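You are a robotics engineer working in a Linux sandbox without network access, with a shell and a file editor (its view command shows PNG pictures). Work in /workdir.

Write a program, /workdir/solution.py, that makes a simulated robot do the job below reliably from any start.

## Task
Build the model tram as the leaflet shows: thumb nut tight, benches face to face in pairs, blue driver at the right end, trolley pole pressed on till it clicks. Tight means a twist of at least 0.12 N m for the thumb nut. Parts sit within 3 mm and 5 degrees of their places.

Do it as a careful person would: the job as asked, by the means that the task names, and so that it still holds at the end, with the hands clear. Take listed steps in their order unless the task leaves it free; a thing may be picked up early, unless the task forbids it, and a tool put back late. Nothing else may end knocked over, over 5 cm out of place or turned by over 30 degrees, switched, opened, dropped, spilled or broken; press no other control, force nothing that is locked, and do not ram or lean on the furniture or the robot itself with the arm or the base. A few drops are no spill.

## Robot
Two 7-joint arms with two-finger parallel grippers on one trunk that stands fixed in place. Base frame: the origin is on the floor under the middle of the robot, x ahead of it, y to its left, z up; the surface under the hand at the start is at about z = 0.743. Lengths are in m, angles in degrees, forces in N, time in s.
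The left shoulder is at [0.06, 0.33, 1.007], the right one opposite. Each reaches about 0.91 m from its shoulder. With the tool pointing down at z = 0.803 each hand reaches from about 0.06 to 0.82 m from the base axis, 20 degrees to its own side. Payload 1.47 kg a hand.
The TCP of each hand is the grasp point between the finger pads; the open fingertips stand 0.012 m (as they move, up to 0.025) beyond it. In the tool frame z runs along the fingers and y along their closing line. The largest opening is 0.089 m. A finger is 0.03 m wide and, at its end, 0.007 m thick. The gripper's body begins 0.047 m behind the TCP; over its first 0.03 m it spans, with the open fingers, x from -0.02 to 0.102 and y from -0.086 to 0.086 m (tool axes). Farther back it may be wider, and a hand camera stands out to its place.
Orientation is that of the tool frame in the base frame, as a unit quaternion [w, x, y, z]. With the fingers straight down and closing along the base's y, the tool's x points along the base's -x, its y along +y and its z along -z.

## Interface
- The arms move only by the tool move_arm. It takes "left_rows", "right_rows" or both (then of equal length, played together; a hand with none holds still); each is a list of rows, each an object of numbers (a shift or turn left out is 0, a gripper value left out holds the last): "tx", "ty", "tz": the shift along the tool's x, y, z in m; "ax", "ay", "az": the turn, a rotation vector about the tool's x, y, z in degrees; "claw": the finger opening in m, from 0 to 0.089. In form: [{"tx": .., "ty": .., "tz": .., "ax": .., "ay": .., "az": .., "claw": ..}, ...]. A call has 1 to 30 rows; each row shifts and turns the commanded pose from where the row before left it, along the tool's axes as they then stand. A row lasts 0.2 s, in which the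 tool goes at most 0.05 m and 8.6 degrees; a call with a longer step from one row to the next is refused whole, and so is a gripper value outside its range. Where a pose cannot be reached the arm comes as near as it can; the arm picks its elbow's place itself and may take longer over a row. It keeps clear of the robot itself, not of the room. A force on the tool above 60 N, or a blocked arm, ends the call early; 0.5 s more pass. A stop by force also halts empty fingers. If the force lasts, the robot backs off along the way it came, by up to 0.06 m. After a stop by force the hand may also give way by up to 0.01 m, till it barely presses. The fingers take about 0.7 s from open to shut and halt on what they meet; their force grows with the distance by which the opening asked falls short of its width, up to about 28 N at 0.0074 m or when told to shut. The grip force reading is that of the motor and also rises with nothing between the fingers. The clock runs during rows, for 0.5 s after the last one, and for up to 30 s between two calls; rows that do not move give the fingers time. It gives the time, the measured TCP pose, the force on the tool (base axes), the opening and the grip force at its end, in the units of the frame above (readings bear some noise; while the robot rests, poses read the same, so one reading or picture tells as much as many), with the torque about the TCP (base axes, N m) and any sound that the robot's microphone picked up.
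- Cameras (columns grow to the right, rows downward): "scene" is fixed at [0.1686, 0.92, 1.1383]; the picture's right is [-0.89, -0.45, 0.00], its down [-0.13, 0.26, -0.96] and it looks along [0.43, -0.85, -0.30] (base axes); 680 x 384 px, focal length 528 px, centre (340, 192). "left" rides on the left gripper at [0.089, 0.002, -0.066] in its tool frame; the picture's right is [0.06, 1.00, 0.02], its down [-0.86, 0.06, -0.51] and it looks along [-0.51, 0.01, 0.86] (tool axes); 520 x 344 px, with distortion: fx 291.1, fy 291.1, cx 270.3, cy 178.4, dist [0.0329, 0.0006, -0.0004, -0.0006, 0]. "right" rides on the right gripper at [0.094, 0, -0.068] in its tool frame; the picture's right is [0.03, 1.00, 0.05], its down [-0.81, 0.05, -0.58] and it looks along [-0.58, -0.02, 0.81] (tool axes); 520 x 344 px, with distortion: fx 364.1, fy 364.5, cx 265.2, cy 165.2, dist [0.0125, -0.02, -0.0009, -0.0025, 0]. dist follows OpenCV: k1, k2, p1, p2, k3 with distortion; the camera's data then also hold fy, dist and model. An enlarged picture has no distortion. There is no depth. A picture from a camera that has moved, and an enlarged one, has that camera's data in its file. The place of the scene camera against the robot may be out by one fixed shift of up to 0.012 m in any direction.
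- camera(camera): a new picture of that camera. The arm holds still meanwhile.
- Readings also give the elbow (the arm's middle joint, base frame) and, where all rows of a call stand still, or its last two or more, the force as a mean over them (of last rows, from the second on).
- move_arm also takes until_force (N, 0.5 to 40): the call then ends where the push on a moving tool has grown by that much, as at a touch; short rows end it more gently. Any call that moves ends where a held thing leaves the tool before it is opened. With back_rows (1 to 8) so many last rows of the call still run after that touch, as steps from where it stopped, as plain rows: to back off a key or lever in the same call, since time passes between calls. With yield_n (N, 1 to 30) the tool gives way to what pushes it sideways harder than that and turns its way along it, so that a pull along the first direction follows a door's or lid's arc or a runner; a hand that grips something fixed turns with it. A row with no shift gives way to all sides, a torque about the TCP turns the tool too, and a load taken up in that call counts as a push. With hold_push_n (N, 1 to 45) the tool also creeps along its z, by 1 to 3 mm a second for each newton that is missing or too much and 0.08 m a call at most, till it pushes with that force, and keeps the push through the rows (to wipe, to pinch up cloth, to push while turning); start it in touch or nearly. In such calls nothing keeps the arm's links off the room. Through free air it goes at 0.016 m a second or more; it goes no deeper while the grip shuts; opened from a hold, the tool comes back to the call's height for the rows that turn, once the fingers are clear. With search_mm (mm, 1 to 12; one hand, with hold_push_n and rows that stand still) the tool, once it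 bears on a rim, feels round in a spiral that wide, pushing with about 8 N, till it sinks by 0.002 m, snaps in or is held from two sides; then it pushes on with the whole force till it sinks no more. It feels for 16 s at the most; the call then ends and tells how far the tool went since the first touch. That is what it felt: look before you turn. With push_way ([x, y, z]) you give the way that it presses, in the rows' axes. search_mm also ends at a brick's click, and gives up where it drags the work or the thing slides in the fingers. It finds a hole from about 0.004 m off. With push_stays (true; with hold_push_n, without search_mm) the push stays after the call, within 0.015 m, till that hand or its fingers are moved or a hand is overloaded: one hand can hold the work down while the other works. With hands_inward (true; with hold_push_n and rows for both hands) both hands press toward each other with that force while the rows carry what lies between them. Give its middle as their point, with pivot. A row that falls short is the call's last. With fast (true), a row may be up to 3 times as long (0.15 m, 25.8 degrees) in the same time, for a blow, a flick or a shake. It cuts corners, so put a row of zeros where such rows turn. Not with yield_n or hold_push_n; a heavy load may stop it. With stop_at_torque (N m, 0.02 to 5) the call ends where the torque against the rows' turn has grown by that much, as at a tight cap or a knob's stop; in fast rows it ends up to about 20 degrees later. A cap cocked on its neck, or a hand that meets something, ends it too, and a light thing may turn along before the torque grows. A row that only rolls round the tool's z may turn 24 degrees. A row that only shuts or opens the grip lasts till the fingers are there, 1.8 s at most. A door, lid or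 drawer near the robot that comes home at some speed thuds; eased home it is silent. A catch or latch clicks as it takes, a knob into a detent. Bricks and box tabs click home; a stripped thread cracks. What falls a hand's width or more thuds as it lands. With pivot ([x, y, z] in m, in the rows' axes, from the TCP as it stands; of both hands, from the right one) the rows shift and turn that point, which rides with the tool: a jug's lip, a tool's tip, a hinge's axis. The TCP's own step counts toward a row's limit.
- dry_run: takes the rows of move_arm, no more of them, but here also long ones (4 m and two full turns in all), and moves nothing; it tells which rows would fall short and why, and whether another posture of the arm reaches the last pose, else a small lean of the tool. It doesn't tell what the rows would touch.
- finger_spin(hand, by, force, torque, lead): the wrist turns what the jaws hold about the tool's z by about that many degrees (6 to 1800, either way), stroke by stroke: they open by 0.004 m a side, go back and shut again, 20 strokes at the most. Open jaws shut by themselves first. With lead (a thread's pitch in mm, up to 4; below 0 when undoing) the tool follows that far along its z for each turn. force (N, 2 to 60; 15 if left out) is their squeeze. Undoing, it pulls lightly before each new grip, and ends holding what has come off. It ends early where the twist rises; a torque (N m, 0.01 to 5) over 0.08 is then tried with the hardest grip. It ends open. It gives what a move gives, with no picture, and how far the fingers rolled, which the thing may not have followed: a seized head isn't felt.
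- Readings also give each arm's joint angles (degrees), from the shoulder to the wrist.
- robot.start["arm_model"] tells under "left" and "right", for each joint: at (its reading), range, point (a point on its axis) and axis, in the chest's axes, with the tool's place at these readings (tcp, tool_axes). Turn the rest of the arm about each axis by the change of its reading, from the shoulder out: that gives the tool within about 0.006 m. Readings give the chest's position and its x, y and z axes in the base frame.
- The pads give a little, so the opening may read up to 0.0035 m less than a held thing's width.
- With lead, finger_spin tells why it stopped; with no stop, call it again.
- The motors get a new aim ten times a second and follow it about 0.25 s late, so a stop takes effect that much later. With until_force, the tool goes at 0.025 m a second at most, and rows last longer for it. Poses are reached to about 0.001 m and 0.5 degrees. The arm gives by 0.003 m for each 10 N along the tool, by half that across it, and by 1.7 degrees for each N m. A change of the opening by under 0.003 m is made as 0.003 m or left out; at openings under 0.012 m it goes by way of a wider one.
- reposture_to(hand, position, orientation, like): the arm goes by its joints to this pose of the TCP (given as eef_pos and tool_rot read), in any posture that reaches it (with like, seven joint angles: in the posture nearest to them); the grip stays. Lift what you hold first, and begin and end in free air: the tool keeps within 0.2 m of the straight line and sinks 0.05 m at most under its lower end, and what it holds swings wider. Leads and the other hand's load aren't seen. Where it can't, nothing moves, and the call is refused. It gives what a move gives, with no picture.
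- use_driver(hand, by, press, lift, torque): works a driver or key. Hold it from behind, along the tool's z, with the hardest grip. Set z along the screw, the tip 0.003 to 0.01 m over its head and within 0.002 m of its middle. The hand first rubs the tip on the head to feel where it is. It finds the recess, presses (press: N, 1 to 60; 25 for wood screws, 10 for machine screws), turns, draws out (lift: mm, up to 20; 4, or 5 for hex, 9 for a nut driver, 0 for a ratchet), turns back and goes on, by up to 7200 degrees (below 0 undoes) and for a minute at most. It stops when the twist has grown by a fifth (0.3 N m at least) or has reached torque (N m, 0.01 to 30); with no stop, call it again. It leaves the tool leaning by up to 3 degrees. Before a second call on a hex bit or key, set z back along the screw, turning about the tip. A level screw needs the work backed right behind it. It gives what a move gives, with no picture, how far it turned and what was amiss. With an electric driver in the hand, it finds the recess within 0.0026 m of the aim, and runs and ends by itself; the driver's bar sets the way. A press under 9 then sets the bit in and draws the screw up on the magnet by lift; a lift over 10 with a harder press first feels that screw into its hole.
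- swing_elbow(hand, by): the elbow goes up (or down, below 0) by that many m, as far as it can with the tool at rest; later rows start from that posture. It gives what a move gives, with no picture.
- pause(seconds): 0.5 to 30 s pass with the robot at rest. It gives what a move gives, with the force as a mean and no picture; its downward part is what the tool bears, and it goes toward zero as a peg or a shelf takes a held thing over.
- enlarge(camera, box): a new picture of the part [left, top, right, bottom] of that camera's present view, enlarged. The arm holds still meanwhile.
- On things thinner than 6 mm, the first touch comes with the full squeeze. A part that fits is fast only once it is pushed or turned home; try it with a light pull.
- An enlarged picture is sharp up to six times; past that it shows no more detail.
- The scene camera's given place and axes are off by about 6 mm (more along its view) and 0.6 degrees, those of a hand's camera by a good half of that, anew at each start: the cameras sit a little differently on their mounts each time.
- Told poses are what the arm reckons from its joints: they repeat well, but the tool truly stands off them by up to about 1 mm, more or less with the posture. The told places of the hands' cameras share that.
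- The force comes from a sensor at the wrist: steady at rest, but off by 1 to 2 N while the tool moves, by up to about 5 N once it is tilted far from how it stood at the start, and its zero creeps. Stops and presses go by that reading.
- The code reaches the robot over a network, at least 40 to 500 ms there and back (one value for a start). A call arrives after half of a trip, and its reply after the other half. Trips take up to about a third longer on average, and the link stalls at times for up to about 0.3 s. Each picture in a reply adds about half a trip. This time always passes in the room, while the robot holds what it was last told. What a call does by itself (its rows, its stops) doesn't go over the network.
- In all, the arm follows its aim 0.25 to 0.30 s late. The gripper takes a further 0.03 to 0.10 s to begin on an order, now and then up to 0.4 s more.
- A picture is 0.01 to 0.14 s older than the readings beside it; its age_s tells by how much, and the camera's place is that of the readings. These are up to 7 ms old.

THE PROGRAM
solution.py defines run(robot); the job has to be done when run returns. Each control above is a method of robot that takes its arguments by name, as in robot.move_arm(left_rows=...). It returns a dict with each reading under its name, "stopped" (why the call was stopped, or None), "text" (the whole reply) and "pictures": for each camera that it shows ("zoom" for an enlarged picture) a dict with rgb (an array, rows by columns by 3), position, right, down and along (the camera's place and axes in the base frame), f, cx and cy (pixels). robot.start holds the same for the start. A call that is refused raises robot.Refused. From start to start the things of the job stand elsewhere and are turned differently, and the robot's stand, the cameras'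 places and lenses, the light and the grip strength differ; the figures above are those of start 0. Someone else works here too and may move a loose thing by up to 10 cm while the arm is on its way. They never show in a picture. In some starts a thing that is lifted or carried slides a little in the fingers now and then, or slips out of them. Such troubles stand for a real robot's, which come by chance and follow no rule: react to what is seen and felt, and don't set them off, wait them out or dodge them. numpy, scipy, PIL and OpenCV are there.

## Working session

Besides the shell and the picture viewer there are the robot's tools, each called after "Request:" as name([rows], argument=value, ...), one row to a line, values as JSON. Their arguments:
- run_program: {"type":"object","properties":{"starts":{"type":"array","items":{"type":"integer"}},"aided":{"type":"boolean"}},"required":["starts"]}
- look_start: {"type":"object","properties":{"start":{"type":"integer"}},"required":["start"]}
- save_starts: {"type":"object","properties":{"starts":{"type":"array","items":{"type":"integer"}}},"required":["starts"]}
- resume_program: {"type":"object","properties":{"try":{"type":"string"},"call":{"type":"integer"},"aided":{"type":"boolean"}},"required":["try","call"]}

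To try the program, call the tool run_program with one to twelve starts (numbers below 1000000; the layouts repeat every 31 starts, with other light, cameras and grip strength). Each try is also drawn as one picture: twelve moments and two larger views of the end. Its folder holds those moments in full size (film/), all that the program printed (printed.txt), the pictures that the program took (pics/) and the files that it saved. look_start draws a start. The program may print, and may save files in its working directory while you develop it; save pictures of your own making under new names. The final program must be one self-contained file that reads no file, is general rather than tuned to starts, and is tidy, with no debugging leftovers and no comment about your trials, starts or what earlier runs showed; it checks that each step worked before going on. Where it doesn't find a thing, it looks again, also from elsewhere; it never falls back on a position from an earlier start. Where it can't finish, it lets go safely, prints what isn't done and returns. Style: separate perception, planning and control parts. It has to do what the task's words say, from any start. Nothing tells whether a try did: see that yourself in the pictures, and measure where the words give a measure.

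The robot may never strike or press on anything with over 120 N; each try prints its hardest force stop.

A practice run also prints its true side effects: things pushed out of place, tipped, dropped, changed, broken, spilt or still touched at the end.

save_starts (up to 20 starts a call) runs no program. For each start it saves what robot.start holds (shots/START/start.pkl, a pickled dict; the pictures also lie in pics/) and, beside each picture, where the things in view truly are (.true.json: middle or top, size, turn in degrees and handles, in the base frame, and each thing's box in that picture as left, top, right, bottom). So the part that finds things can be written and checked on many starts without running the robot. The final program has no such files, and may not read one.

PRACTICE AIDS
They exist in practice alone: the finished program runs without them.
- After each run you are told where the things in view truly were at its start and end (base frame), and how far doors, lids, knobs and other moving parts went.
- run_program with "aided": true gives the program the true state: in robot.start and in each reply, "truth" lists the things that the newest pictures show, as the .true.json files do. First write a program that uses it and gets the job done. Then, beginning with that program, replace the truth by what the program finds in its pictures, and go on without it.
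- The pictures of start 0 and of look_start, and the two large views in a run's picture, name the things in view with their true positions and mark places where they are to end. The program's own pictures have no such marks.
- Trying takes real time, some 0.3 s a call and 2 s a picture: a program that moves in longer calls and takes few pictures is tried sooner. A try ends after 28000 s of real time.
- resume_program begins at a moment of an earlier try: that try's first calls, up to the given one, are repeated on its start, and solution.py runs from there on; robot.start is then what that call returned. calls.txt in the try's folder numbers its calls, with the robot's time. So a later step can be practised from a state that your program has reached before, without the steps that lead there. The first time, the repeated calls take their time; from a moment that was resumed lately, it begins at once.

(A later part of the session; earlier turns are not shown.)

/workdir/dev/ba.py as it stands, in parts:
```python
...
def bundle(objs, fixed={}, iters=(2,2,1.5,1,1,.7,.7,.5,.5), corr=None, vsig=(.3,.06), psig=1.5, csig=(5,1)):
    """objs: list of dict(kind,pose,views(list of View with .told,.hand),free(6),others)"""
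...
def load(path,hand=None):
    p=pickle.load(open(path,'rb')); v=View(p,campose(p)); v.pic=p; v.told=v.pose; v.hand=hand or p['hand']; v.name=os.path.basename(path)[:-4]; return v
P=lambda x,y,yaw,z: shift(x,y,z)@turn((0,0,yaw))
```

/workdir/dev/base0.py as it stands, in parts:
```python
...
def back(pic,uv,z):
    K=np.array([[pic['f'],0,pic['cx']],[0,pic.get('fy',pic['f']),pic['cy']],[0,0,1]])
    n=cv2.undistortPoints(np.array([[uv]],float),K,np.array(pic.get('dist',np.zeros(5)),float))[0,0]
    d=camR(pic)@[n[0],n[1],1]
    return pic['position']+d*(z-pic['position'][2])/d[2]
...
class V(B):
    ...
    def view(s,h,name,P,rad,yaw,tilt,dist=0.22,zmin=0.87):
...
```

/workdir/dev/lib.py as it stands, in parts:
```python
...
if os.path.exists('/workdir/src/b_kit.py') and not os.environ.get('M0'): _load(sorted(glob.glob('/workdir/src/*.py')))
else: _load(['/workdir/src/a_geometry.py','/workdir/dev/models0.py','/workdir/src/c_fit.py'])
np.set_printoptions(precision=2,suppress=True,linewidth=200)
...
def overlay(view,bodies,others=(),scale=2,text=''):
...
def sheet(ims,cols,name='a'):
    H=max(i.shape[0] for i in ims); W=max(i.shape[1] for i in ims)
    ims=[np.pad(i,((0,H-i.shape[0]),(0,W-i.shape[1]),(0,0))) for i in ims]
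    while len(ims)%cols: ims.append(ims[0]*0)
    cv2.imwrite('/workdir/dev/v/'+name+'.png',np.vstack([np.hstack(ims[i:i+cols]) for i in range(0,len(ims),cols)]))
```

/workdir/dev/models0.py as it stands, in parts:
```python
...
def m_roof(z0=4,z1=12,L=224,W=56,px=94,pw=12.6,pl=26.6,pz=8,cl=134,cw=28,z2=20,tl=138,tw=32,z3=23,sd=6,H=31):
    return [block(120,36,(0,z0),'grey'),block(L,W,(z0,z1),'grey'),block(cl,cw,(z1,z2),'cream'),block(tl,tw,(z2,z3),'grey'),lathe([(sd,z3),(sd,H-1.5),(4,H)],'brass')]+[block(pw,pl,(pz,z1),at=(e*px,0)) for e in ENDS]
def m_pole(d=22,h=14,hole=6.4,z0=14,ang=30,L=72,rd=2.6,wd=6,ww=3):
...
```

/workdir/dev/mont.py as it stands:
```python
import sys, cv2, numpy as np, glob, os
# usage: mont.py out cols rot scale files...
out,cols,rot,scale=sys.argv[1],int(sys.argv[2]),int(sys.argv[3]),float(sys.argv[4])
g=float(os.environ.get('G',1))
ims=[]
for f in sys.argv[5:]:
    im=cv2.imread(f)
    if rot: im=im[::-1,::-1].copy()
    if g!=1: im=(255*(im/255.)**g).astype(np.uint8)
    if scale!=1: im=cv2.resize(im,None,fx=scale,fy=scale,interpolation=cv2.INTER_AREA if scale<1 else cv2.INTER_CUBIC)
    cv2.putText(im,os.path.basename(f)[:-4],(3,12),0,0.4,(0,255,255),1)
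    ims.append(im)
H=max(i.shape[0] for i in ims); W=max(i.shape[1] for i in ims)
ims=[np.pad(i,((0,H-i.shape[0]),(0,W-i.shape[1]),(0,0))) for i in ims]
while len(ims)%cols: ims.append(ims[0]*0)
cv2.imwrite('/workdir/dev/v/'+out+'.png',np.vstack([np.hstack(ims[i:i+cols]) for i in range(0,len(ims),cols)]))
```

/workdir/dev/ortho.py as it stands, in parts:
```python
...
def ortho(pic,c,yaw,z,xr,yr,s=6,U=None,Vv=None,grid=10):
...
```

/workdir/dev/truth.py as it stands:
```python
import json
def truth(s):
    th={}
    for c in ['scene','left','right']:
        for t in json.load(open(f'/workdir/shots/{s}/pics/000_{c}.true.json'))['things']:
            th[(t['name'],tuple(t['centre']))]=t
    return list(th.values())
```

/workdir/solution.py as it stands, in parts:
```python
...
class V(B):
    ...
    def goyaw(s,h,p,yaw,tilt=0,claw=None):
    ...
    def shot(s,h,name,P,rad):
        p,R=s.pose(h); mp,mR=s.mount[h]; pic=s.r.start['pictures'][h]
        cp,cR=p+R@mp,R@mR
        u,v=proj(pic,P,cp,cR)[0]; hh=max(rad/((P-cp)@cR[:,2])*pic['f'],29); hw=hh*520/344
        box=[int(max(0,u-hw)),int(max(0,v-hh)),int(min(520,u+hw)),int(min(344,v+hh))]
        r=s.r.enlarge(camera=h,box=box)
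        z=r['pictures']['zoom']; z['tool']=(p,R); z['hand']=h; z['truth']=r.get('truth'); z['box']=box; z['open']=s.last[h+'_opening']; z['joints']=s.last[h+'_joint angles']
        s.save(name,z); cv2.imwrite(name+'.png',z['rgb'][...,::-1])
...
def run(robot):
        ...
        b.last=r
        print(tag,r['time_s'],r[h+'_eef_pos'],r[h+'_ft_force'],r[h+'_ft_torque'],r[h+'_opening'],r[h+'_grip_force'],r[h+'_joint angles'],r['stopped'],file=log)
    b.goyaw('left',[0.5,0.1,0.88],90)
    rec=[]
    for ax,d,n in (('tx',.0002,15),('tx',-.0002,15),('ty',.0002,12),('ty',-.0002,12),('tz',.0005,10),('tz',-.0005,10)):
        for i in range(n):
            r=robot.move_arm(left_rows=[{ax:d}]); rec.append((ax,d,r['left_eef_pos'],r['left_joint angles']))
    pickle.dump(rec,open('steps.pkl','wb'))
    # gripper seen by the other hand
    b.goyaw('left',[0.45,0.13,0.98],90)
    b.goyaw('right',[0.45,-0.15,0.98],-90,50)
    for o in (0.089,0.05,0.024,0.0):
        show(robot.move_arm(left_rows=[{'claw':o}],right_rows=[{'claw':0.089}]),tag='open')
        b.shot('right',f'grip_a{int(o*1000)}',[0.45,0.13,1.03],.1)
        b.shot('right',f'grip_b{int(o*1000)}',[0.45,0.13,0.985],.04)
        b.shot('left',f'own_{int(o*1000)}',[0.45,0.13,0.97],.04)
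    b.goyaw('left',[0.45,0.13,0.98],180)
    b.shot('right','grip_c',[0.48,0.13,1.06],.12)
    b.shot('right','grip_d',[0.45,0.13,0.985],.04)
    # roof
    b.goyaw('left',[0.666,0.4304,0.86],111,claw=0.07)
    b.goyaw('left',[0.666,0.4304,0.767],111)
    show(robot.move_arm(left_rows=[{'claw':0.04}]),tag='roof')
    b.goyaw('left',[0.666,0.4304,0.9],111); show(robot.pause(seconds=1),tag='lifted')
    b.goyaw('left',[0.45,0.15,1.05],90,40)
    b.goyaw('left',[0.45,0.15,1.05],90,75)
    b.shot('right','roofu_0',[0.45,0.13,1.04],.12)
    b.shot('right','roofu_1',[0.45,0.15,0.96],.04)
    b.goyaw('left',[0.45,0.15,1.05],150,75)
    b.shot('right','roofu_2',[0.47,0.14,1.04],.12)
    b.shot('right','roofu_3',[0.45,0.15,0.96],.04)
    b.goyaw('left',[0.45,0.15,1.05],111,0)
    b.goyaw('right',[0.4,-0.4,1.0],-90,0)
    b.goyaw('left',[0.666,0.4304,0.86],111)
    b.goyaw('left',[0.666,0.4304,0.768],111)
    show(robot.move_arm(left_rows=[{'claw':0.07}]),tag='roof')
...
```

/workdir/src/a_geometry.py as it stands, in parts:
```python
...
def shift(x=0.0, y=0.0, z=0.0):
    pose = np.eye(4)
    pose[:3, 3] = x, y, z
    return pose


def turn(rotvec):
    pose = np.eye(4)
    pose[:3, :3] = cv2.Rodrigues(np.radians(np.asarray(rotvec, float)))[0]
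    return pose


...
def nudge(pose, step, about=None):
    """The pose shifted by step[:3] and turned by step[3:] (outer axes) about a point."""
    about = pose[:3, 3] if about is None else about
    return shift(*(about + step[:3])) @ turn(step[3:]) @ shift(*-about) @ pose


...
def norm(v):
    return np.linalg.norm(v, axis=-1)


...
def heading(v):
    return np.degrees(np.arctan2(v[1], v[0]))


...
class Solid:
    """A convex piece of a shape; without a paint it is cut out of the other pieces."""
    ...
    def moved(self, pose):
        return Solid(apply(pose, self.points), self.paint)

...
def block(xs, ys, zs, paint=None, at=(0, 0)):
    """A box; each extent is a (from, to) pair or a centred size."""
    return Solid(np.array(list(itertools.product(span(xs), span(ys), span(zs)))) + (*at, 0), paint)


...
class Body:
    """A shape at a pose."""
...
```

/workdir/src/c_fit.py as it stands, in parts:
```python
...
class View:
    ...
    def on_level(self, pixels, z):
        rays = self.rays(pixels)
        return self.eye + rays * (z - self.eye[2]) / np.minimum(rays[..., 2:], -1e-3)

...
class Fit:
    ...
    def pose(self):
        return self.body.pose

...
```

View /workdir/dev/v/a.png

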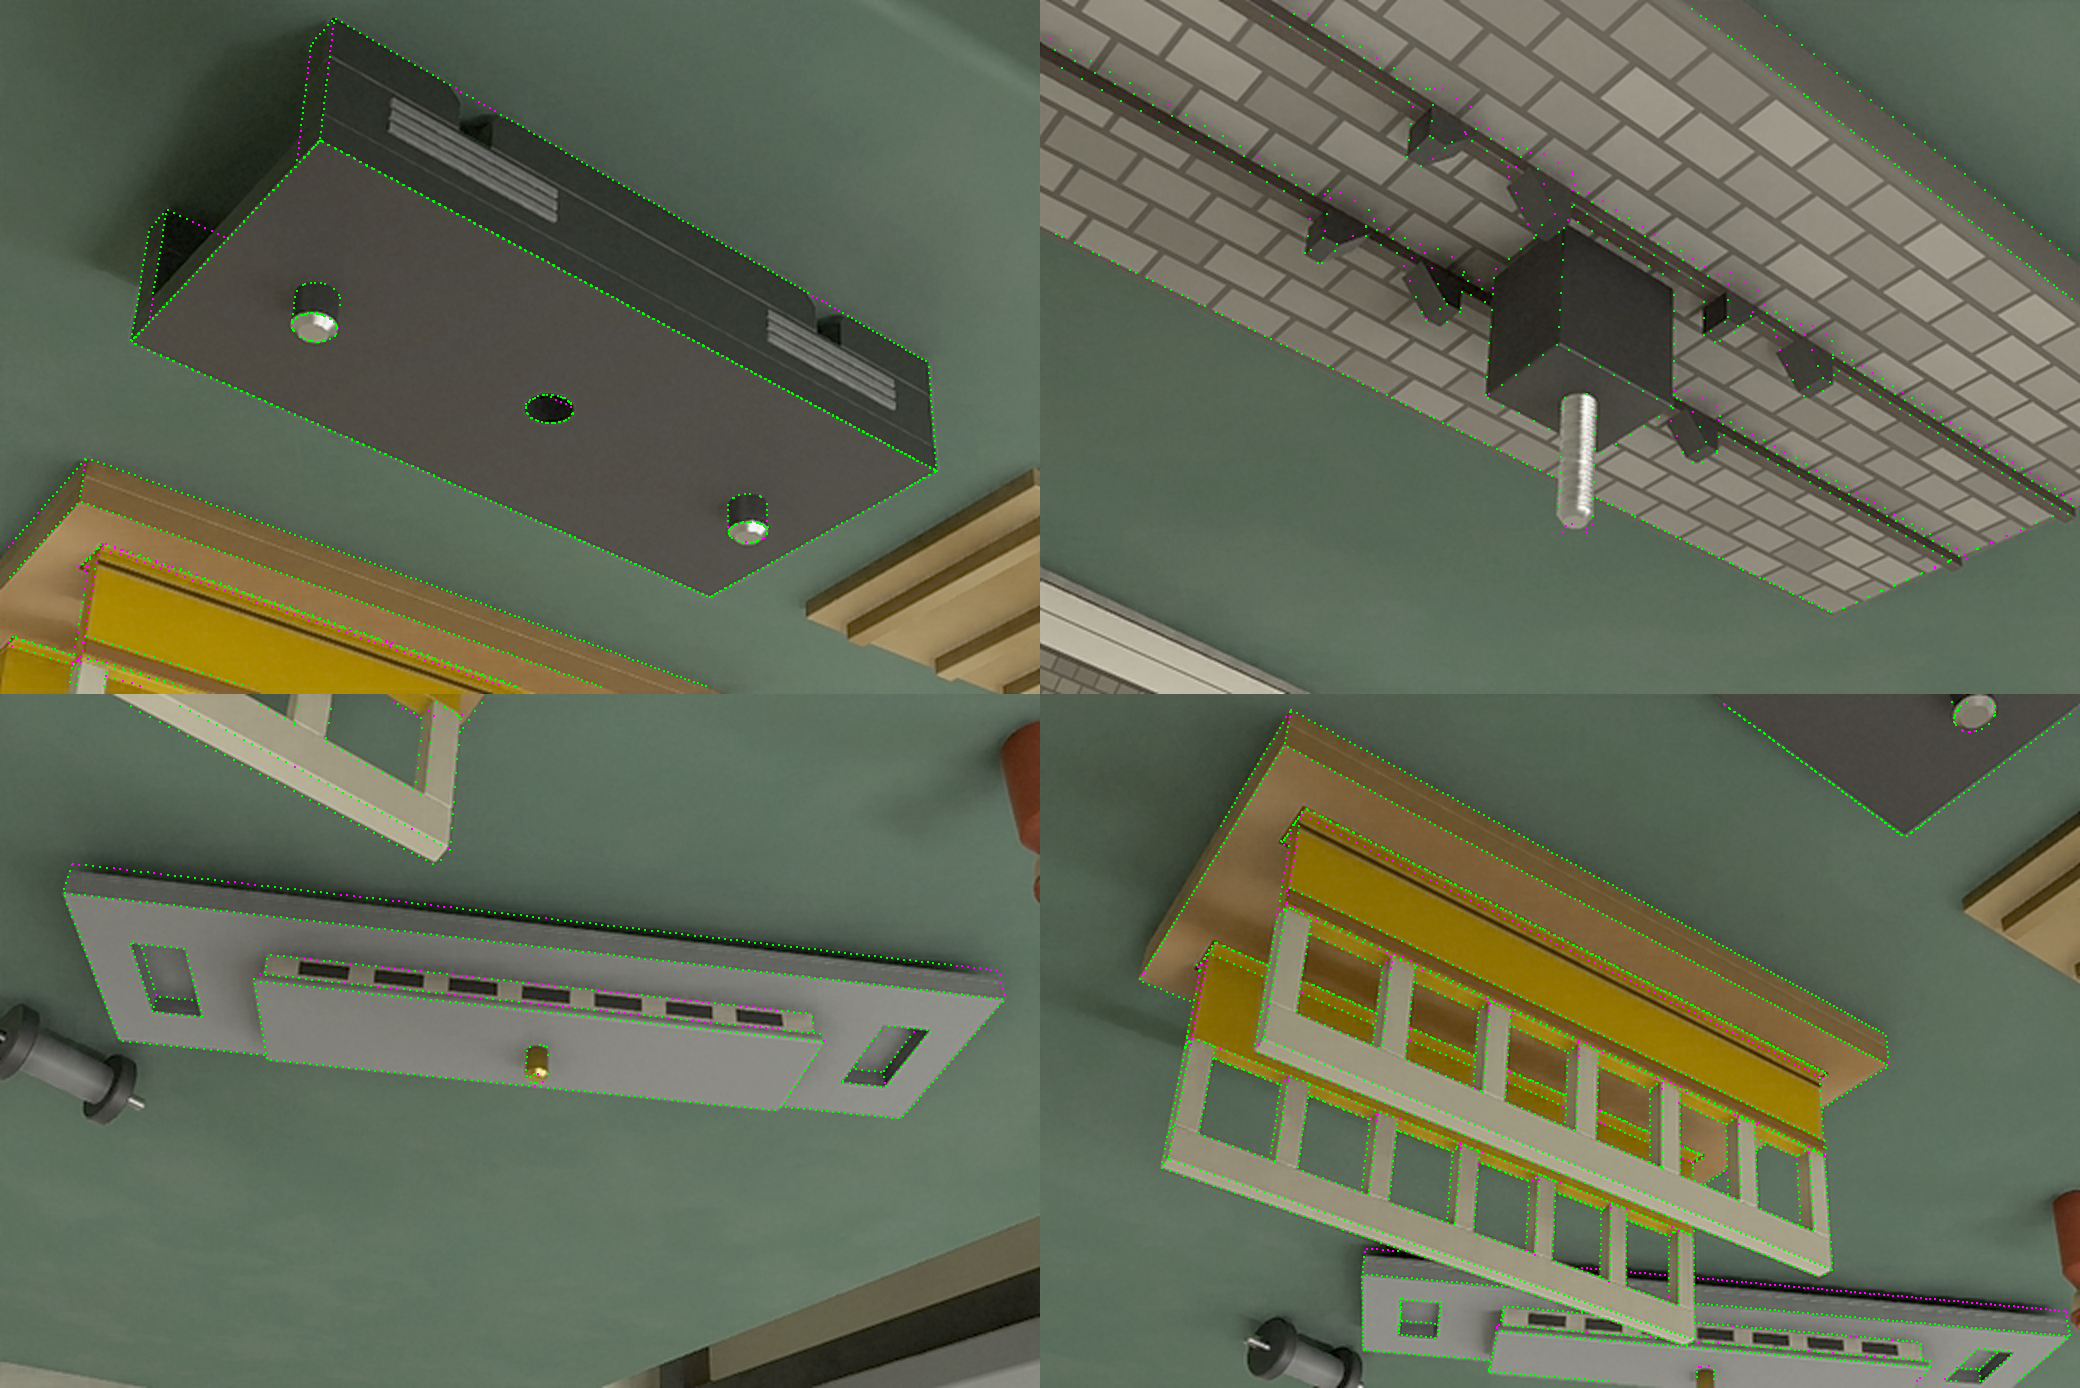

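```bash
cd /workdir; python3 - <<'E'
s=open('solution.py').read()
a=s.index("    rec=[]"); e=s.index("    # gripper seen")
s=s[:a]+"""    rec=[]
    for i in range(12):
        r=robot.move_arm(left_rows=[{'tz':.002},{'tz':-.002}]); rec.append(r['left_eef_pos'])
    for i in range(12):
        r=robot.move_arm(left_rows=[{'tz':.002},{'tz':-.002},{},{}]); rec.append(r['left_eef_pos'])
    for i in range(12):
        r=robot.move_arm(left_rows=[{'tz':.002,'tx':.0001},{'tz':-.002},{},{}]); rec.append(r['left_eef_pos'])
    print(np.round(np.array(rec)*1000-[500,100,880],1).T.tolist(),file=log)
"""+s[e:]
s=s.replace("b.goyaw('right',[0.45,-0.15,0.98],-90,50)","b.goyaw('right',[0.45,-0.2,1.03],90,0); b.goyaw('right',[0.45,-0.17,1.03],90,-50)")
s=s.replace("[0.45,0.15,0.96]","[0.45,0.15,0.98]")
s=s.replace("""        r=s.r.enlarge(camera=h,box=box)
""","""        try: r=s.r.enlarge(camera=h,box=box)
        except Exception as e: print(name,e); return
""")
open('solution.py','w').write(s)
E
```

```text
(no output)
```

Request:
run_program(starts=[4], aided=true)

```text
start 4: the program ran to its end; ended at 146 s after 109 calls; force stops 0; side effects: none; picture: runs/009_start4/film.png
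truly, at the start (base frame, m): cobbled plinth middle [0.609, -0.002, 0.772], turned 78.0 degrees; wheelset middle [0.758, 0.323, 0.751], turned 158.0 degrees; wheelset middle [0.481, -0.238, 0.751], turned 98.0 degrees; tram truck middle [0.428, 0.285, 0.753], turned -99.0 degrees; tram floor middle [0.41, 0.018, 0.744], turned -90.0 degrees; tram bench middle [0.371, -0.391, 0.754], turned -167.0 degrees; tram bench middle [0.486, -0.074, 0.754], turned -1.0 degrees; tram bench middle [0.614, -0.362, 0.754], turned -112.0 degrees; tram bench middle [0.478, -0.412, 0.754], turned 168.0 degrees; driver figure middle [0.436, -0.196, 0.76], turned 121.0 degrees; passenger figure middle [0.554, 0.479, 0.76], turned 165.0 degrees; tram side middle [0.531, 0.309, 0.772], turned -97.0 degrees; tram side middle [0.575, 0.304, 0.772], turned 83.0 degrees; tram cab middle [0.524, -0.315, 0.768], turned 173.0 degrees; tram cab middle [0.681, -0.192, 0.768], turned 55.0 degrees; tram roof middle [0.666, 0.43, 0.755], turned -69.0 degrees
truly, at the end (base frame, m): cobbled plinth middle [0.565, 0.073, 0.772], turned -90.0 degrees; wheelset middle [0.758, 0.323, 0.751], turned 158.0 degrees; wheelset middle [0.481, -0.238, 0.751], turned 98.0 degrees; tram truck middle [0.428, 0.285, 0.753], turned -99.0 degrees; tram floor middle [0.41, 0.018, 0.744], turned -90.0 degrees; tram bench middle [0.371, -0.391, 0.754], turned -167.0 degrees; tram bench middle [0.486, -0.074, 0.754], turned -1.0 degrees; tram bench middle [0.614, -0.362, 0.754], turned -112.0 degrees; tram bench middle [0.478, -0.412, 0.754], turned 168.0 degrees; driver figure middle [0.436, -0.196, 0.76], turned 121.0 degrees; passenger figure middle [0.554, 0.479, 0.76], turned 165.0 degrees; tram side middle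 [0.531, 0.309, 0.772], turned -97.0 degrees; tram side middle [0.575, 0.304, 0.772], turned 83.0 degrees; tram cab middle [0.524, -0.315, 0.768], turned 173.0 degrees; tram cab middle [0.681, -0.192, 0.768], turned 55.0 degrees; tram roof middle [0.666, 0.431, 0.755], turned -69.0 degrees
go left [0.666  0.4304 0.86  ] err [ 0.9 -3.   1.4] [0.22 0.12 0.06]
go left [ 0.6095 -0.0025  0.794 ] err [-1.5  3.2 -5.7] [-0.41 -0.04  0.18]
go left [ 0.6095 -0.0025  0.88  ] err [ 0.6 -0.8  3.7] [ 0.32 -0.03 -0.3 ]
```

```bash
cd /workdir; D=runs/$(ls runs | tail -1); cat $D/log.txt; rm dev/v/a.png; G=0.5 python3 dev/mont.py a 4 1 1 $D/grip_a{89,24}.png $D/grip_b{50,0}.png $D/grip_[cd].png $D/own_{24,0}.png $D/roofu*.png
```

```text
[[0.3, 0.2, 0.2, 0.3, 0.2, 0.2, 0.2, 0.3, 0.2, 0.2, 0.3, 0.2, 0.2, 0.3, 0.3, 0.4, 0.2, -0.1, 0.1, 0.1, 0.1, 0.2, 0.2, 0.1, 0.2, 0.3, 0.0, 0.1, 0.0, 0.1, 0.0, 0.1, 0.3, -0.4, -0.2, 0.0], [-0.4, -0.4, -0.4, -0.3, -0.2, -0.3, -0.3, -0.3, -0.2, -0.3, -0.3, -0.3, -0.1, -0.2, -0.2, -0.2, -0.3, -0.1, -0.2, -0.2, -0.2, -0.2, -0.2, -0.2, -0.3, -0.3, -0.5, -0.5, -0.5, -0.6, -0.6, -0.7, -0.8, -1.1, -1.2, -1.6], [0.4, 0.3, 0.3, 0.3, 0.3, 0.4, 0.4, 0.4, 0.4, 0.3, 0.3, 0.2, 0.3, 0.4, 0.3, 0.4, 0.1, 0.0, 0.3, 0.5, 0.4, 0.3, 0.2, 0.0, 0.3, 0.4, 0.1, 0.3, 0.0, 0.3, 0.1, 0.2, 0.2, 0.2, 0.2, 0.2]]
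open 61.9 [0.4498, 0.1287, 0.9797] [-0.2, 0.1, -0.1] [0.0, -0.02, 0.01] 0.0888 0.0 [43.7, -6.5, -15.7, 121.7, -2.1, 64.6, -61.3] None
open 63.4 [0.4497, 0.1288, 0.9797] [-0.3, 0.1, -0.1] [-0.01, -0.05, 0.01] 0.05 0.1 [43.7, -6.5, -15.7, 121.7, -2.1, 64.6, -61.3] None
open 64.7 [0.4497, 0.1288, 0.9797] [-0.1, 0.0, -0.1] [0.0, -0.02, 0.02] 0.024 0.2 [43.7, -6.5, -15.7, 121.7, -2.1, 64.6, -61.3] None
open 66.2 [0.4497, 0.1288, 0.9797] [-0.2, 0.0, -0.2] [0.01, -0.03, 0.01] 0.0 22.4 [43.7, -6.5, -15.7, 121.7, -2.1, 64.6, -61.3] None
roof 75.8 [0.6654, 0.4319, 0.7665] [-0.3, -0.1, -0.1] [-0.05, -0.05, 0.0] 0.056 27.9 [5.9, 43.8, -19.3, 90.6, 17.8, 48.8, -89.4] None
lifted 78.7 [0.6659, 0.4318, 0.899] [-0.1, 0.0, -1.1] [0.01, -0.01, 0.01] 0.056 27.6 [6.4, 33.1, -21.0, 84.9, 12.6, 64.5, -86.1] None
roof 102.3 [0.6661, 0.4327, 0.7675] [-0.3, 0.0, -0.2] [0.0, -0.04, 0.01] 0.0696 0.1 [-21.3, 43.0, 14.5, 90.6, -13.3, 48.2, -70.6] None
plinth 109.2 [0.6094, 0.0003, 0.7879] [1.3, 1.0, -0.3] [-0.08, -0.15, 0.06] 0.02 27.8 [12.9, 48.0, 25.0, 81.1, -22.2, 55.9, -58.9] None
lifted 111.5 [0.6093, 0.0003, 0.79] [-0.4, 0.2, -8.9] [-0.01, -0.06, 0.01] 0.02 27.9 [12.9, 47.8, 25.1, 81.0, -22.1, 56.3, -59.1] None
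lifted 114.4 [0.6099, -0.0029, 0.8846] [-0.3, 0.2, -9.0] [-0.01, -0.04, 0.01] 0.02 28.2 [12.8, 41.1, 27.0, 76.2, -19.2, 66.9, -60.1] None
plinth 123.6 [0.5646, 0.0706, 0.7907] [0.0, 0.1, -0.3] [-0.01, -0.02, 0.02] 0.0396 0.0 [30.2, 31.5, -3.3, 104.4, 2.1, 44.2, 115.7] None
```

View /workdir/dev/v/a.png

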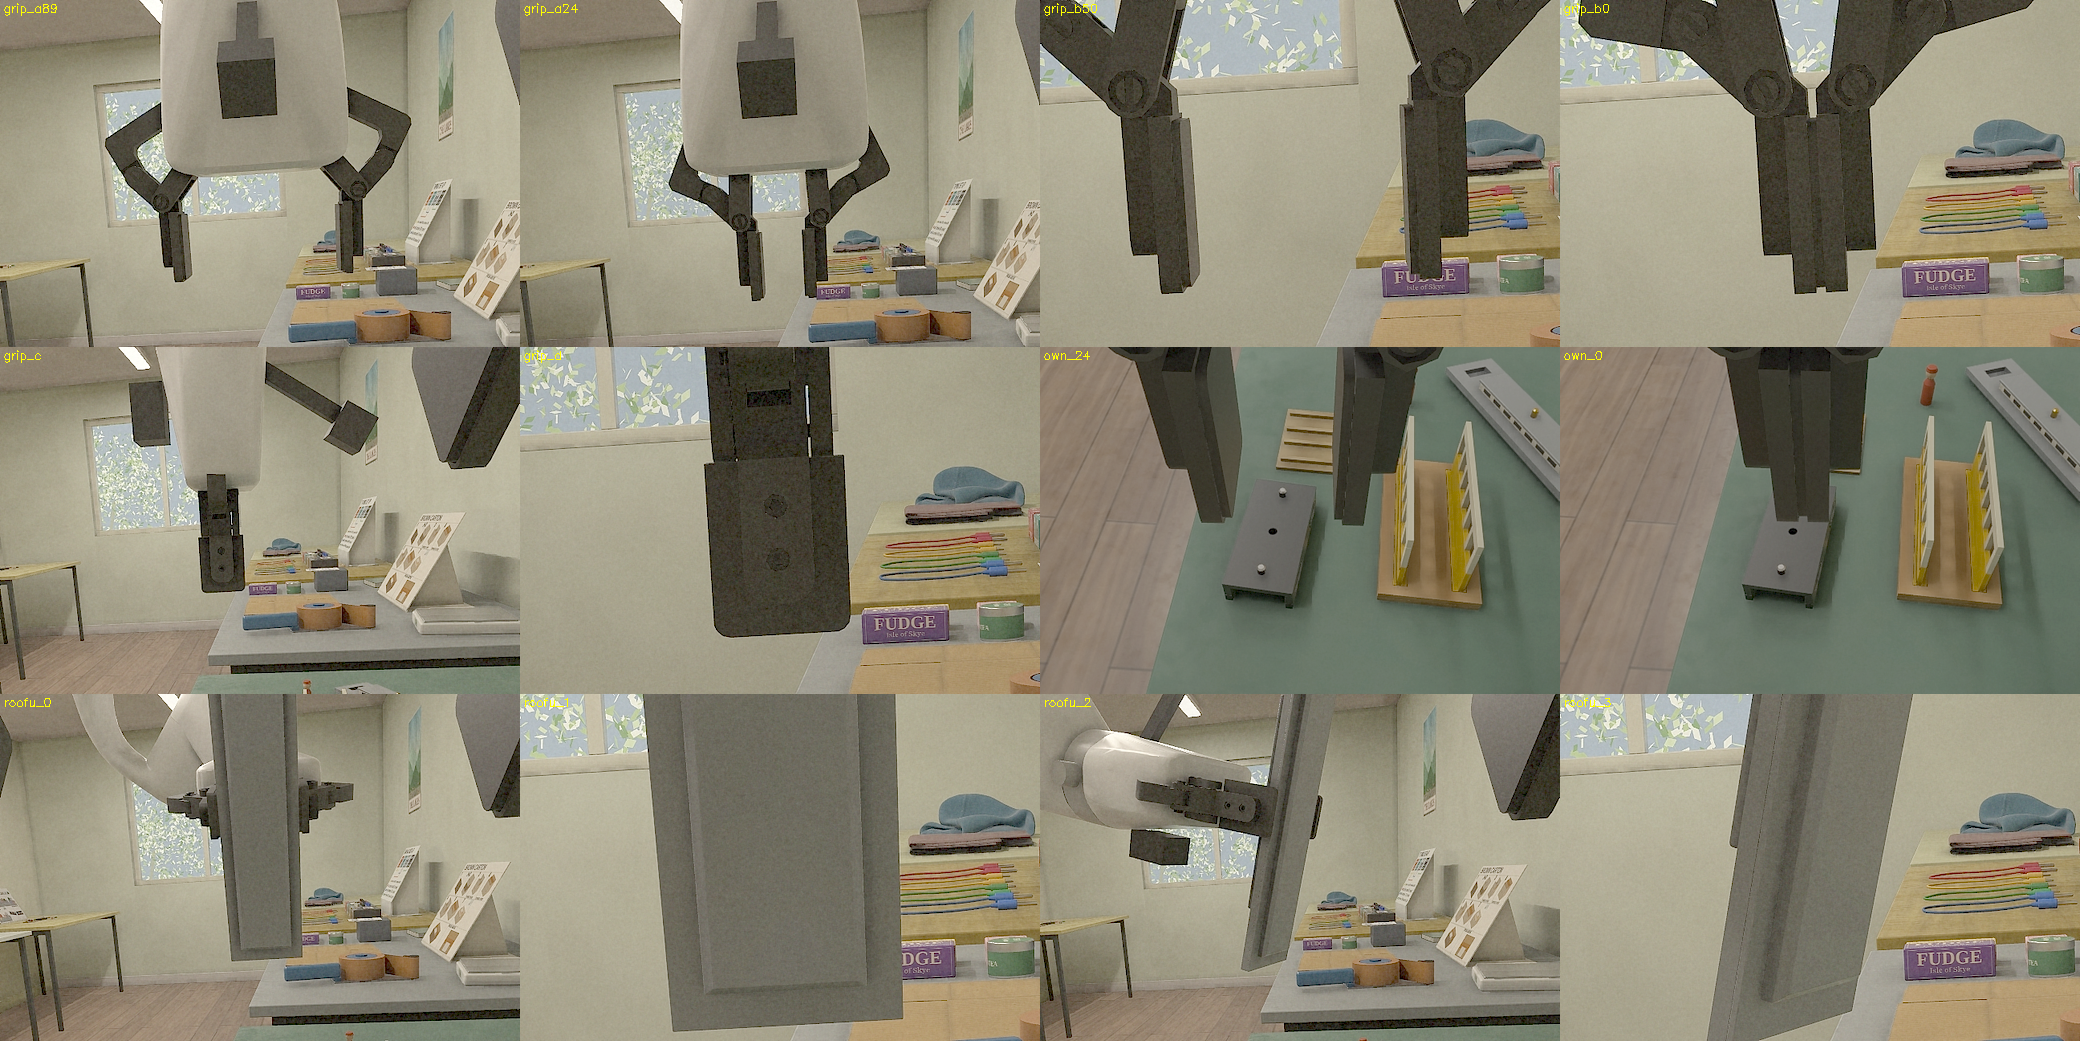

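```bash
cd /workdir/dev; python3 - <<'E'
s=open('models0.py').read()
import re
def rep(name,args):
    global s
    s=re.sub(r'def m_%s\(.*?\):'%name,'def m_%s(%s):'%(name,args),s,1)
rep('plinth','h=12,ry=15,rw=2.6,rh=14,bx=26,by=20,bh=39,pd=6,H=64,L=260,W=110,wx=32,c0=5.2,c1=11,c2=14,ch=22,cw=6')
rep('roof','z0=4,z1=13,L=224,W=56,px=94,pw=12.6,pl=26.6,pz=8,cl=136,cw=29,z2=20,tl=139.3,tw=32.3,z3=22.5,sd=6,H=31,ul=203,uw=39,uc=1.5')
s=s.replace("block(120,36,(0,z0),'grey')","Solid(np.vstack([block(ul,uw,(uc,z0)).points,block(ul-2*uc,uw-2*uc,(0,1)).points]),'grey')")
s=s.replace("MAKERS=","""def m_fingers(o=24,tip=12.5,W=30,pt=2,t=7,L=37,bw=16,bt=13,bs=8,pw=28,c=2):
    z=tip-42.04+np.sqrt(54.7**2-(o/2-9.4)**2); y=o/2
    s=[block(pw,(y,y+pt),(z-L+1,z-1),'finger'),Solid(np.vstack([block(W,(y+pt,y+t),(z-L,z-c)).points,block(W-2*c,(y+pt,y+t),(z-L+1,z)).points]),'finger'),block(bw,(y+t,y+bt),(z-L-8,z-bs),'finger')]
    return s+[x.moved(turn((0,0,180))) for x in s]
MAKERS=""")
open('models0.py','w').write(s)
E
cat > t3.py <<'E'
from ba import *
import ba, functools
D='/workdir/runs/007_start4/'; E='/workdir/runs/009_start4/'
corr=pickle.load(open('corr4.pkl','rb'))
def LV(pat):
    vs=[load(f) for f in sorted(glob.glob(pat))]
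    for v in vs: c=corr[v.hand]; v.told=v.pose=v.told@shift(*c[:3])@turn(c[3:])
    return vs
T=[2,2,.1,.01,.01,30]
nv=LV(D+'nut_?.pkl'); pv=LV(D+'pad_?.pkl'); lv=LV(D+'pole_?.pkl')
def px(v,x,y,z): return v.on_level(np.array([519-x,346-y]),z)
p=px(nv[0],307,154,752)
objs=[dict(kind='nut',pose=Fit(Body('nut',P(p[0],p[1],0,740)),nv).pose,views=nv,free=T)]
a=px(pv[1],1688-1560,142,746); b=px(pv[1],1980-1560,168,746); c=px(pv[1],1868-1560,63,746); print(norm(a-c),norm(b-c))
objs+=[dict(kind='pad',pose=P(*(a+b)[:2]/2,heading(b-c),740),views=pv,free=T)]
a=px(lv[0],308,783-694,751); b=px(lv[0],185,998-694,742); print(norm(a-b))
best=max((Fit(Body('pole',shift(*a)@turn((0,0,y))@turn((s*90,0,0))@turn((0,0,0))@shift(z=-7)),lv,freedom=ANY_POSE,reach=8) for y in range(0,360,20) for s in(-1,1)),key=lambda f:f.quality)
print(best.quality)
objs+=[dict(kind='pole',pose=best.pose,views=lv,free=[5,5,5,9,9,9])]
objs+=[dict(kind='plinth',pose=P(565,73,-90,740),views=LV(E+'plinth*.pkl'),free=[1,1,.05,.01,.01,1])]
rv=LV(E+'roofu_?.pkl')
tool=shift(450,150,1050)@turn((0,0,90))@turn((0,75,0))@turn((0,180,0)); g=turn((0,180,0))@shift(z=-26.5)
tool2=shift(450,150,1050)@turn((0,0,150))@turn((0,75,0))@turn((0,180,0))
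for i,(t,v) in enumerate(((tool,rv[:2]),(tool2,rv[2:]))):
    objs+=[dict(kind='roof',pose=Fit(Body('roof',t@g),v,freedom=[2,2,2,1,1,1]).pose,views=v,free=[1,1,1,1,1,1],scene=i+1)]
objs+=[dict(kind='roof',pose=P(666.2,430.4,-69.16,740),views=LV(D+'roof_?.pkl'),free=[1,1,.05,.01,.01,1])]
bundle(objs,fixed={'plinth':'L W','roof':'L W'},iters=(3,3,2,2,1.5,1,1,.7,.5,.5),csig=(.3,.05),psig=4)
ims=[overlay(o['views'][j],[Body(o['kind'],o['pose'])],scale=1) for o,j in ((objs[0],1),(objs[1],1),(objs[2],0),(objs[2],2),(objs[3],0),(objs[3],1),(objs[3],6),(objs[4],1))]
for o in (0,24,50,89):
    MAKERS['fingers']=functools.partial(m_fingers,o=min(max(o,.01),88.8))
    v=LV(E+f'grip_?{o}.pkl')+LV(E+f'own_{o}.pkl'); p,R=v[-1].pic['tool']; t=np.eye(4); t[:3,:3]=R; t[:3,3]=p*1000
    ob=[dict(kind='fingers',pose=t,views=v,free=[.01]*6)]
    if o==0: ob+=[dict(kind='fingers',pose=nudge(t,np.array([0,0,0,0,0,90.])),views=LV(E+'grip_[cd].pkl'),free=[.5,.5,.3,.1,.1,.1],scene=1)]
    bundle(ob,fixed={'fingers':'o'},csig=(.3,.05),iters=(1.5,1,.7,.5))
    if o==24: ims+=[overlay(x,[Body('fingers',t)],scale=1) for x in v]
sheet(ims,4)
from ortho import ortho
def pic(v): return dict(v.pic,position=v.pose[:3,3]/1000,right=v.pose[:3,0],down=v.pose[:3,1],along=v.pose[:3,2])
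a=[ortho(pic(LV(E+n+'.pkl')[0]),[.4497,.1288],0,.9797,xr,(-30,130),3,U=np.array([1.,0,0]),Vv=np.array([0,0,1.]),grid=20) for n,xr in(('grip_a89',(-100,100)),('grip_a24',(-80,80)),('grip_c',(-70,120)))]
cv2.imwrite('v/b.png',np.hstack(a))
E
python3 t3.py | grep -v -E '^(left|right|view)'
```

```text
44.11458369948857 39.985662144188886
74.09497652456041
0.5410656494634354
nut [482.49 -13.89 740.4 ] [ 0.    0.   -0.08] [0.7, 0.8, 0.78, 0.82, 0.78]
pad [ 652.3  -308.4   739.92] [ -0.  -0. 152.] [0.97, 0.95, 0.96, 0.84, 0.93]
pole [ 777.51 -329.62  750.52] [ 37.71 -97.9  -90.25] [0.75, 0.82, 0.82, 0.68]
plinth [565.55  73.34 740.01] [ -0.01   0.02 -90.27] [0.77, 0.73, 0.81, 0.79, 0.86, 0.73, 0.78, 0.81, 0.73, 0.77]
roof [ 450.57  126.65 1044.61] [-58.97  58.91  75.49] [0.97, 0.94]
roof [ 473.52  139.61 1044.48] [-96.73  22.47 125.35] [0.87, 0.79]
roof [666.44 430.58 739.98] [  0.01   0.   -69.18] [0.91, 0.8, 0.87, 0.75, 0.91]
nut d=21.16 h=9.28 hole=4.97
pad a=39.90 b=43.90 h=7.56 pd=5.58 H=14.49
pole d=24.01 h=13.12 hole=6.64 z0=12.98 ang=29.14 L=70.40 rd=2.31 wd=5.89 ww=2.20
plinth h=13.26 ry=15.14 rw=2.69 rh=16.74 bx=25.94 by=19.74 bh=39.79 pd=5.92 H=64.00 wx=32.26 c0=5.20 c1=11.03 c2=14.17 ch=22.72 cw=6.03
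roof z0=3.94 z1=14.31 px=94.05 pw=12.36 pl=26.75 pz=8.80 cl=137.41 cw=29.34 z2=21.59 tl=138.12 tw=32.20 z3=23.22 sd=5.56 H=31.74 ul=199.91 uw=38.68 uc=-0.01
fingers [449.7 128.8 979.7] [-127.1   127.46    0.18] [0.86, 0.84, 0.78]
fingers [449.85 128.99 979.67] [179.93  -0.26  -0.19] [0.84, 0.82]
fingers tip=12.37? W=31.91 pt=1.13 t=6.11 L=37.26 bw=15.99 bt=13.04 bs=8.45 pw=26.51? c=2.20
fingers [449.7 128.8 979.7] [-127.1   127.46    0.18] [0.84, 0.81, 0.72]
fingers tip=11.67? W=30.62? pt=2.01 t=7.13 L=37.18 bw=15.70? bt=14.01 bs=8.22 pw=28.93? c=0.29
fingers [449.7 128.8 979.7] [-126.92  127.64    0.18] [0.79, 0.76, 0.67]
fingers tip=12.22? W=30.64? pt=2.27 t=7.16 L=37.26 bw=14.78? bt=14.11 bs=8.37 pw=29.48 c=1.44
fingers [449.8 128.7 979.7] [-126.92  127.64    0.18] [0.81, 0.76, 0.78]
fingers tip=12.04? W=30.45 pt=2.41 t=7.20 L=37.05 bw=11.72? bt=14.29 bs=8.09 pw=29.46 c=1.54<stdin>:5: DeprecationWarning: 'count' is passed as positional argument
```

View /workdir/dev/v/a.png

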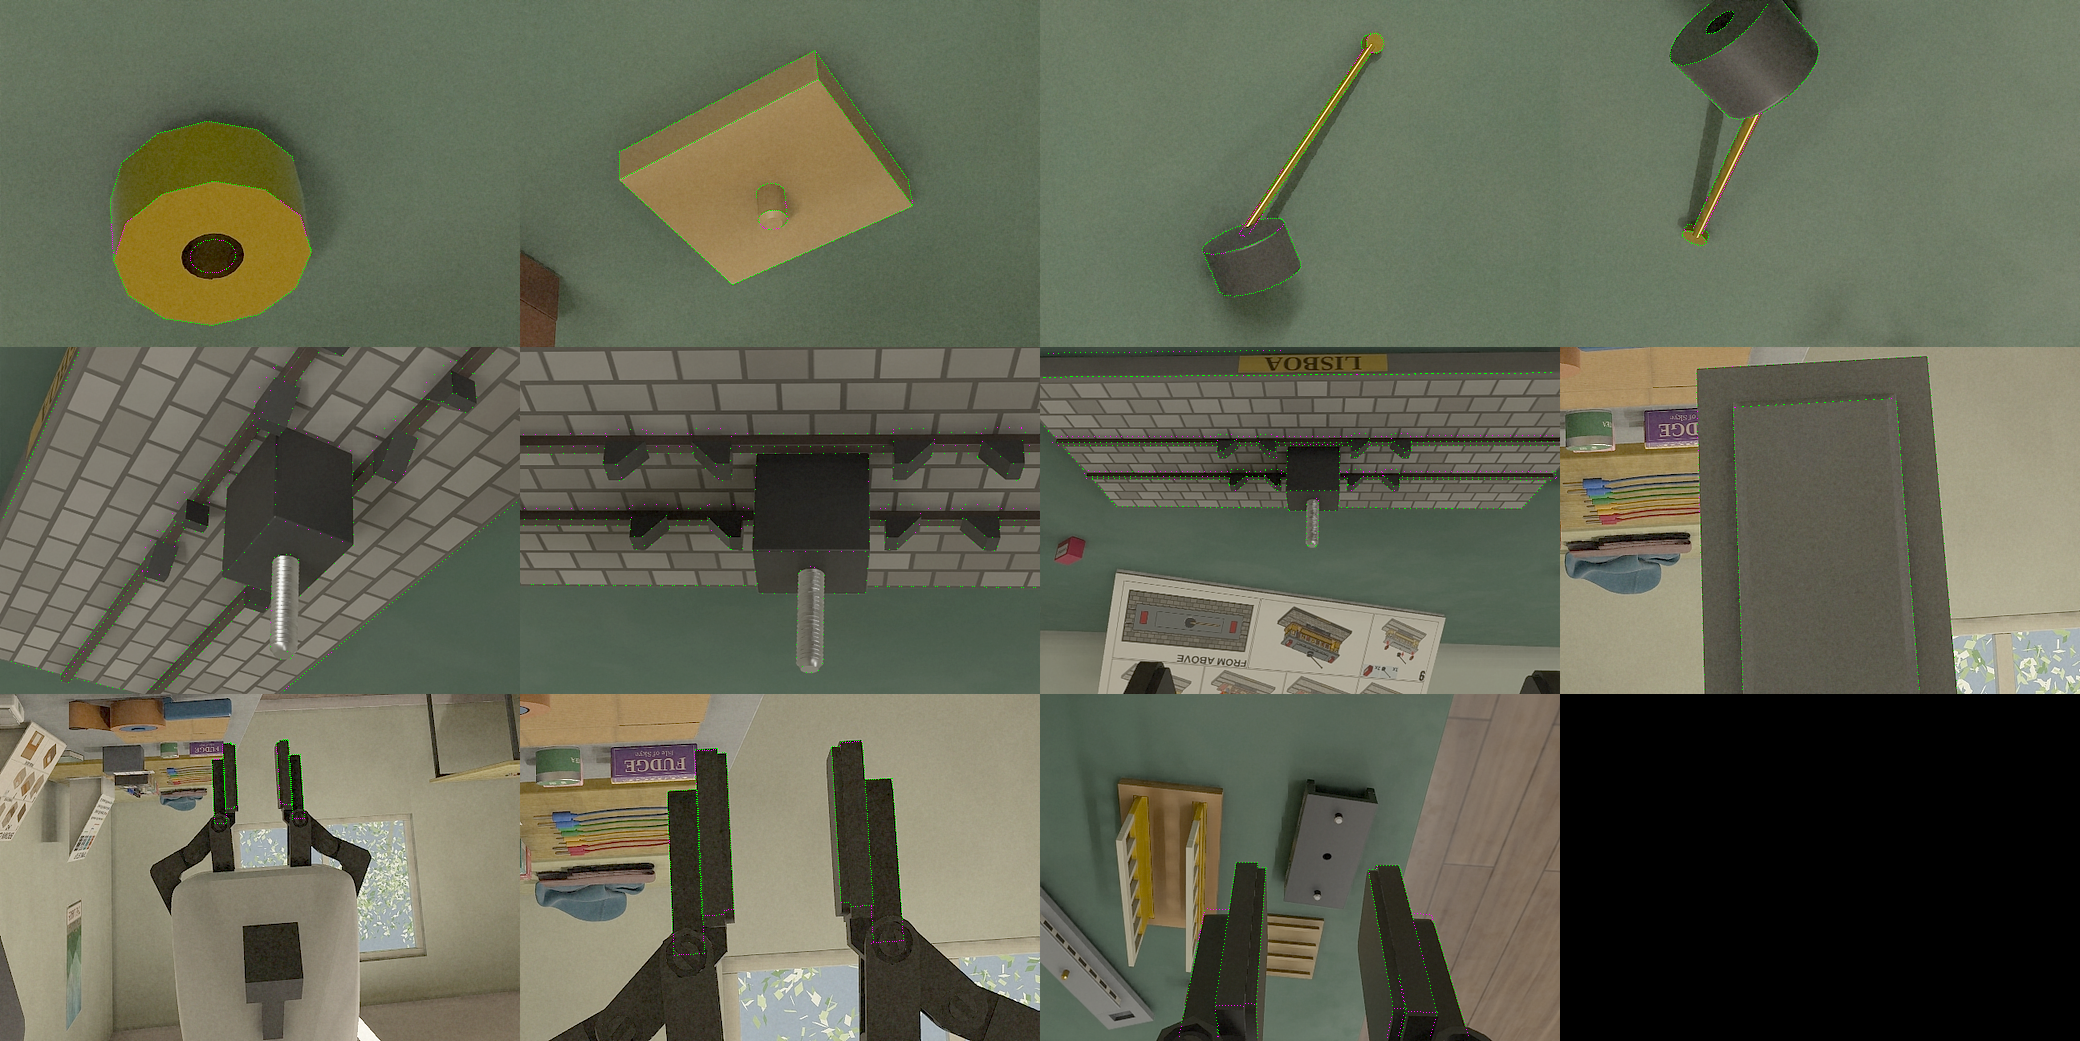

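View /workdir/dev/v/b.png

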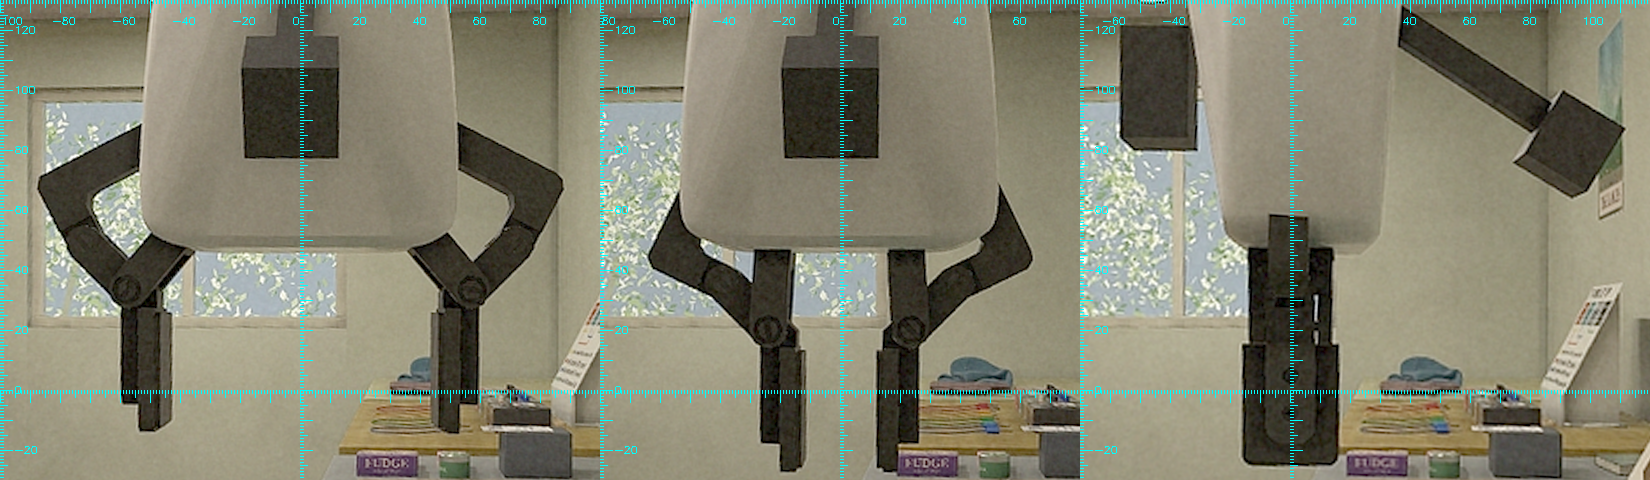

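```bash
cd /workdir
cd dev; python3 - <<'E'
from base0 import *
def J(f):
    d=json.load(open(f)); return {k:np.array(v) if isinstance(v,list) else v for k,v in d.items()}
l=J('../runs/003_start0/pics/002_left.json'); s=J('../runs/003_start0/pics/000_scene.json')
br=back(l,(147,124),.746); bl=back(l,(397,111),.746); print(bl,br,np.linalg.norm(bl-br))
print(back(s,(165,247),.746),back(s,(261,186),.746),back(s,(86,238),.744))
e=(br-bl)/np.linalg.norm(br-bl); n=np.cross([0,0,1],e)
for pic,uv,o in((s,(84,110),back(s,(165,247),.746)),(s,(204,88),back(s,(165,247),.746)+br-bl),(l,(404,255),bl),(l,(146,240),br)):
    d=back(pic,uv,.746)-pic['position']; t=((o-pic['position'])@e)/(d@e); p=pic['position']+t*d-o; print(p@n,p[2],np.hypot(p@n,p[2]),np.degrees(np.arctan2(p[2],p@n)))
E
```

```text
[0.88173108 0.23957557 0.746     ] [ 0.94665938 -0.17070144  0.746     ] 0.41538284353562527
[0.8770576  0.25051875 0.746     ] [ 0.94953823 -0.16447069  0.746     ] [1.0526442  0.28392579 0.744     ]
0.14379705950253557 0.25093439879510193 0.28921560611459923 60.185288853158404
0.15139018233307291 0.24833621324684751 0.29084336354234525 58.63277039076364
0.1163710487538393 0.19016485784011627 0.22294594444712396 58.5355256110874
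0.10233378028698611 0.1701748120558324 0.19857409006731727 58.97961128781074
```

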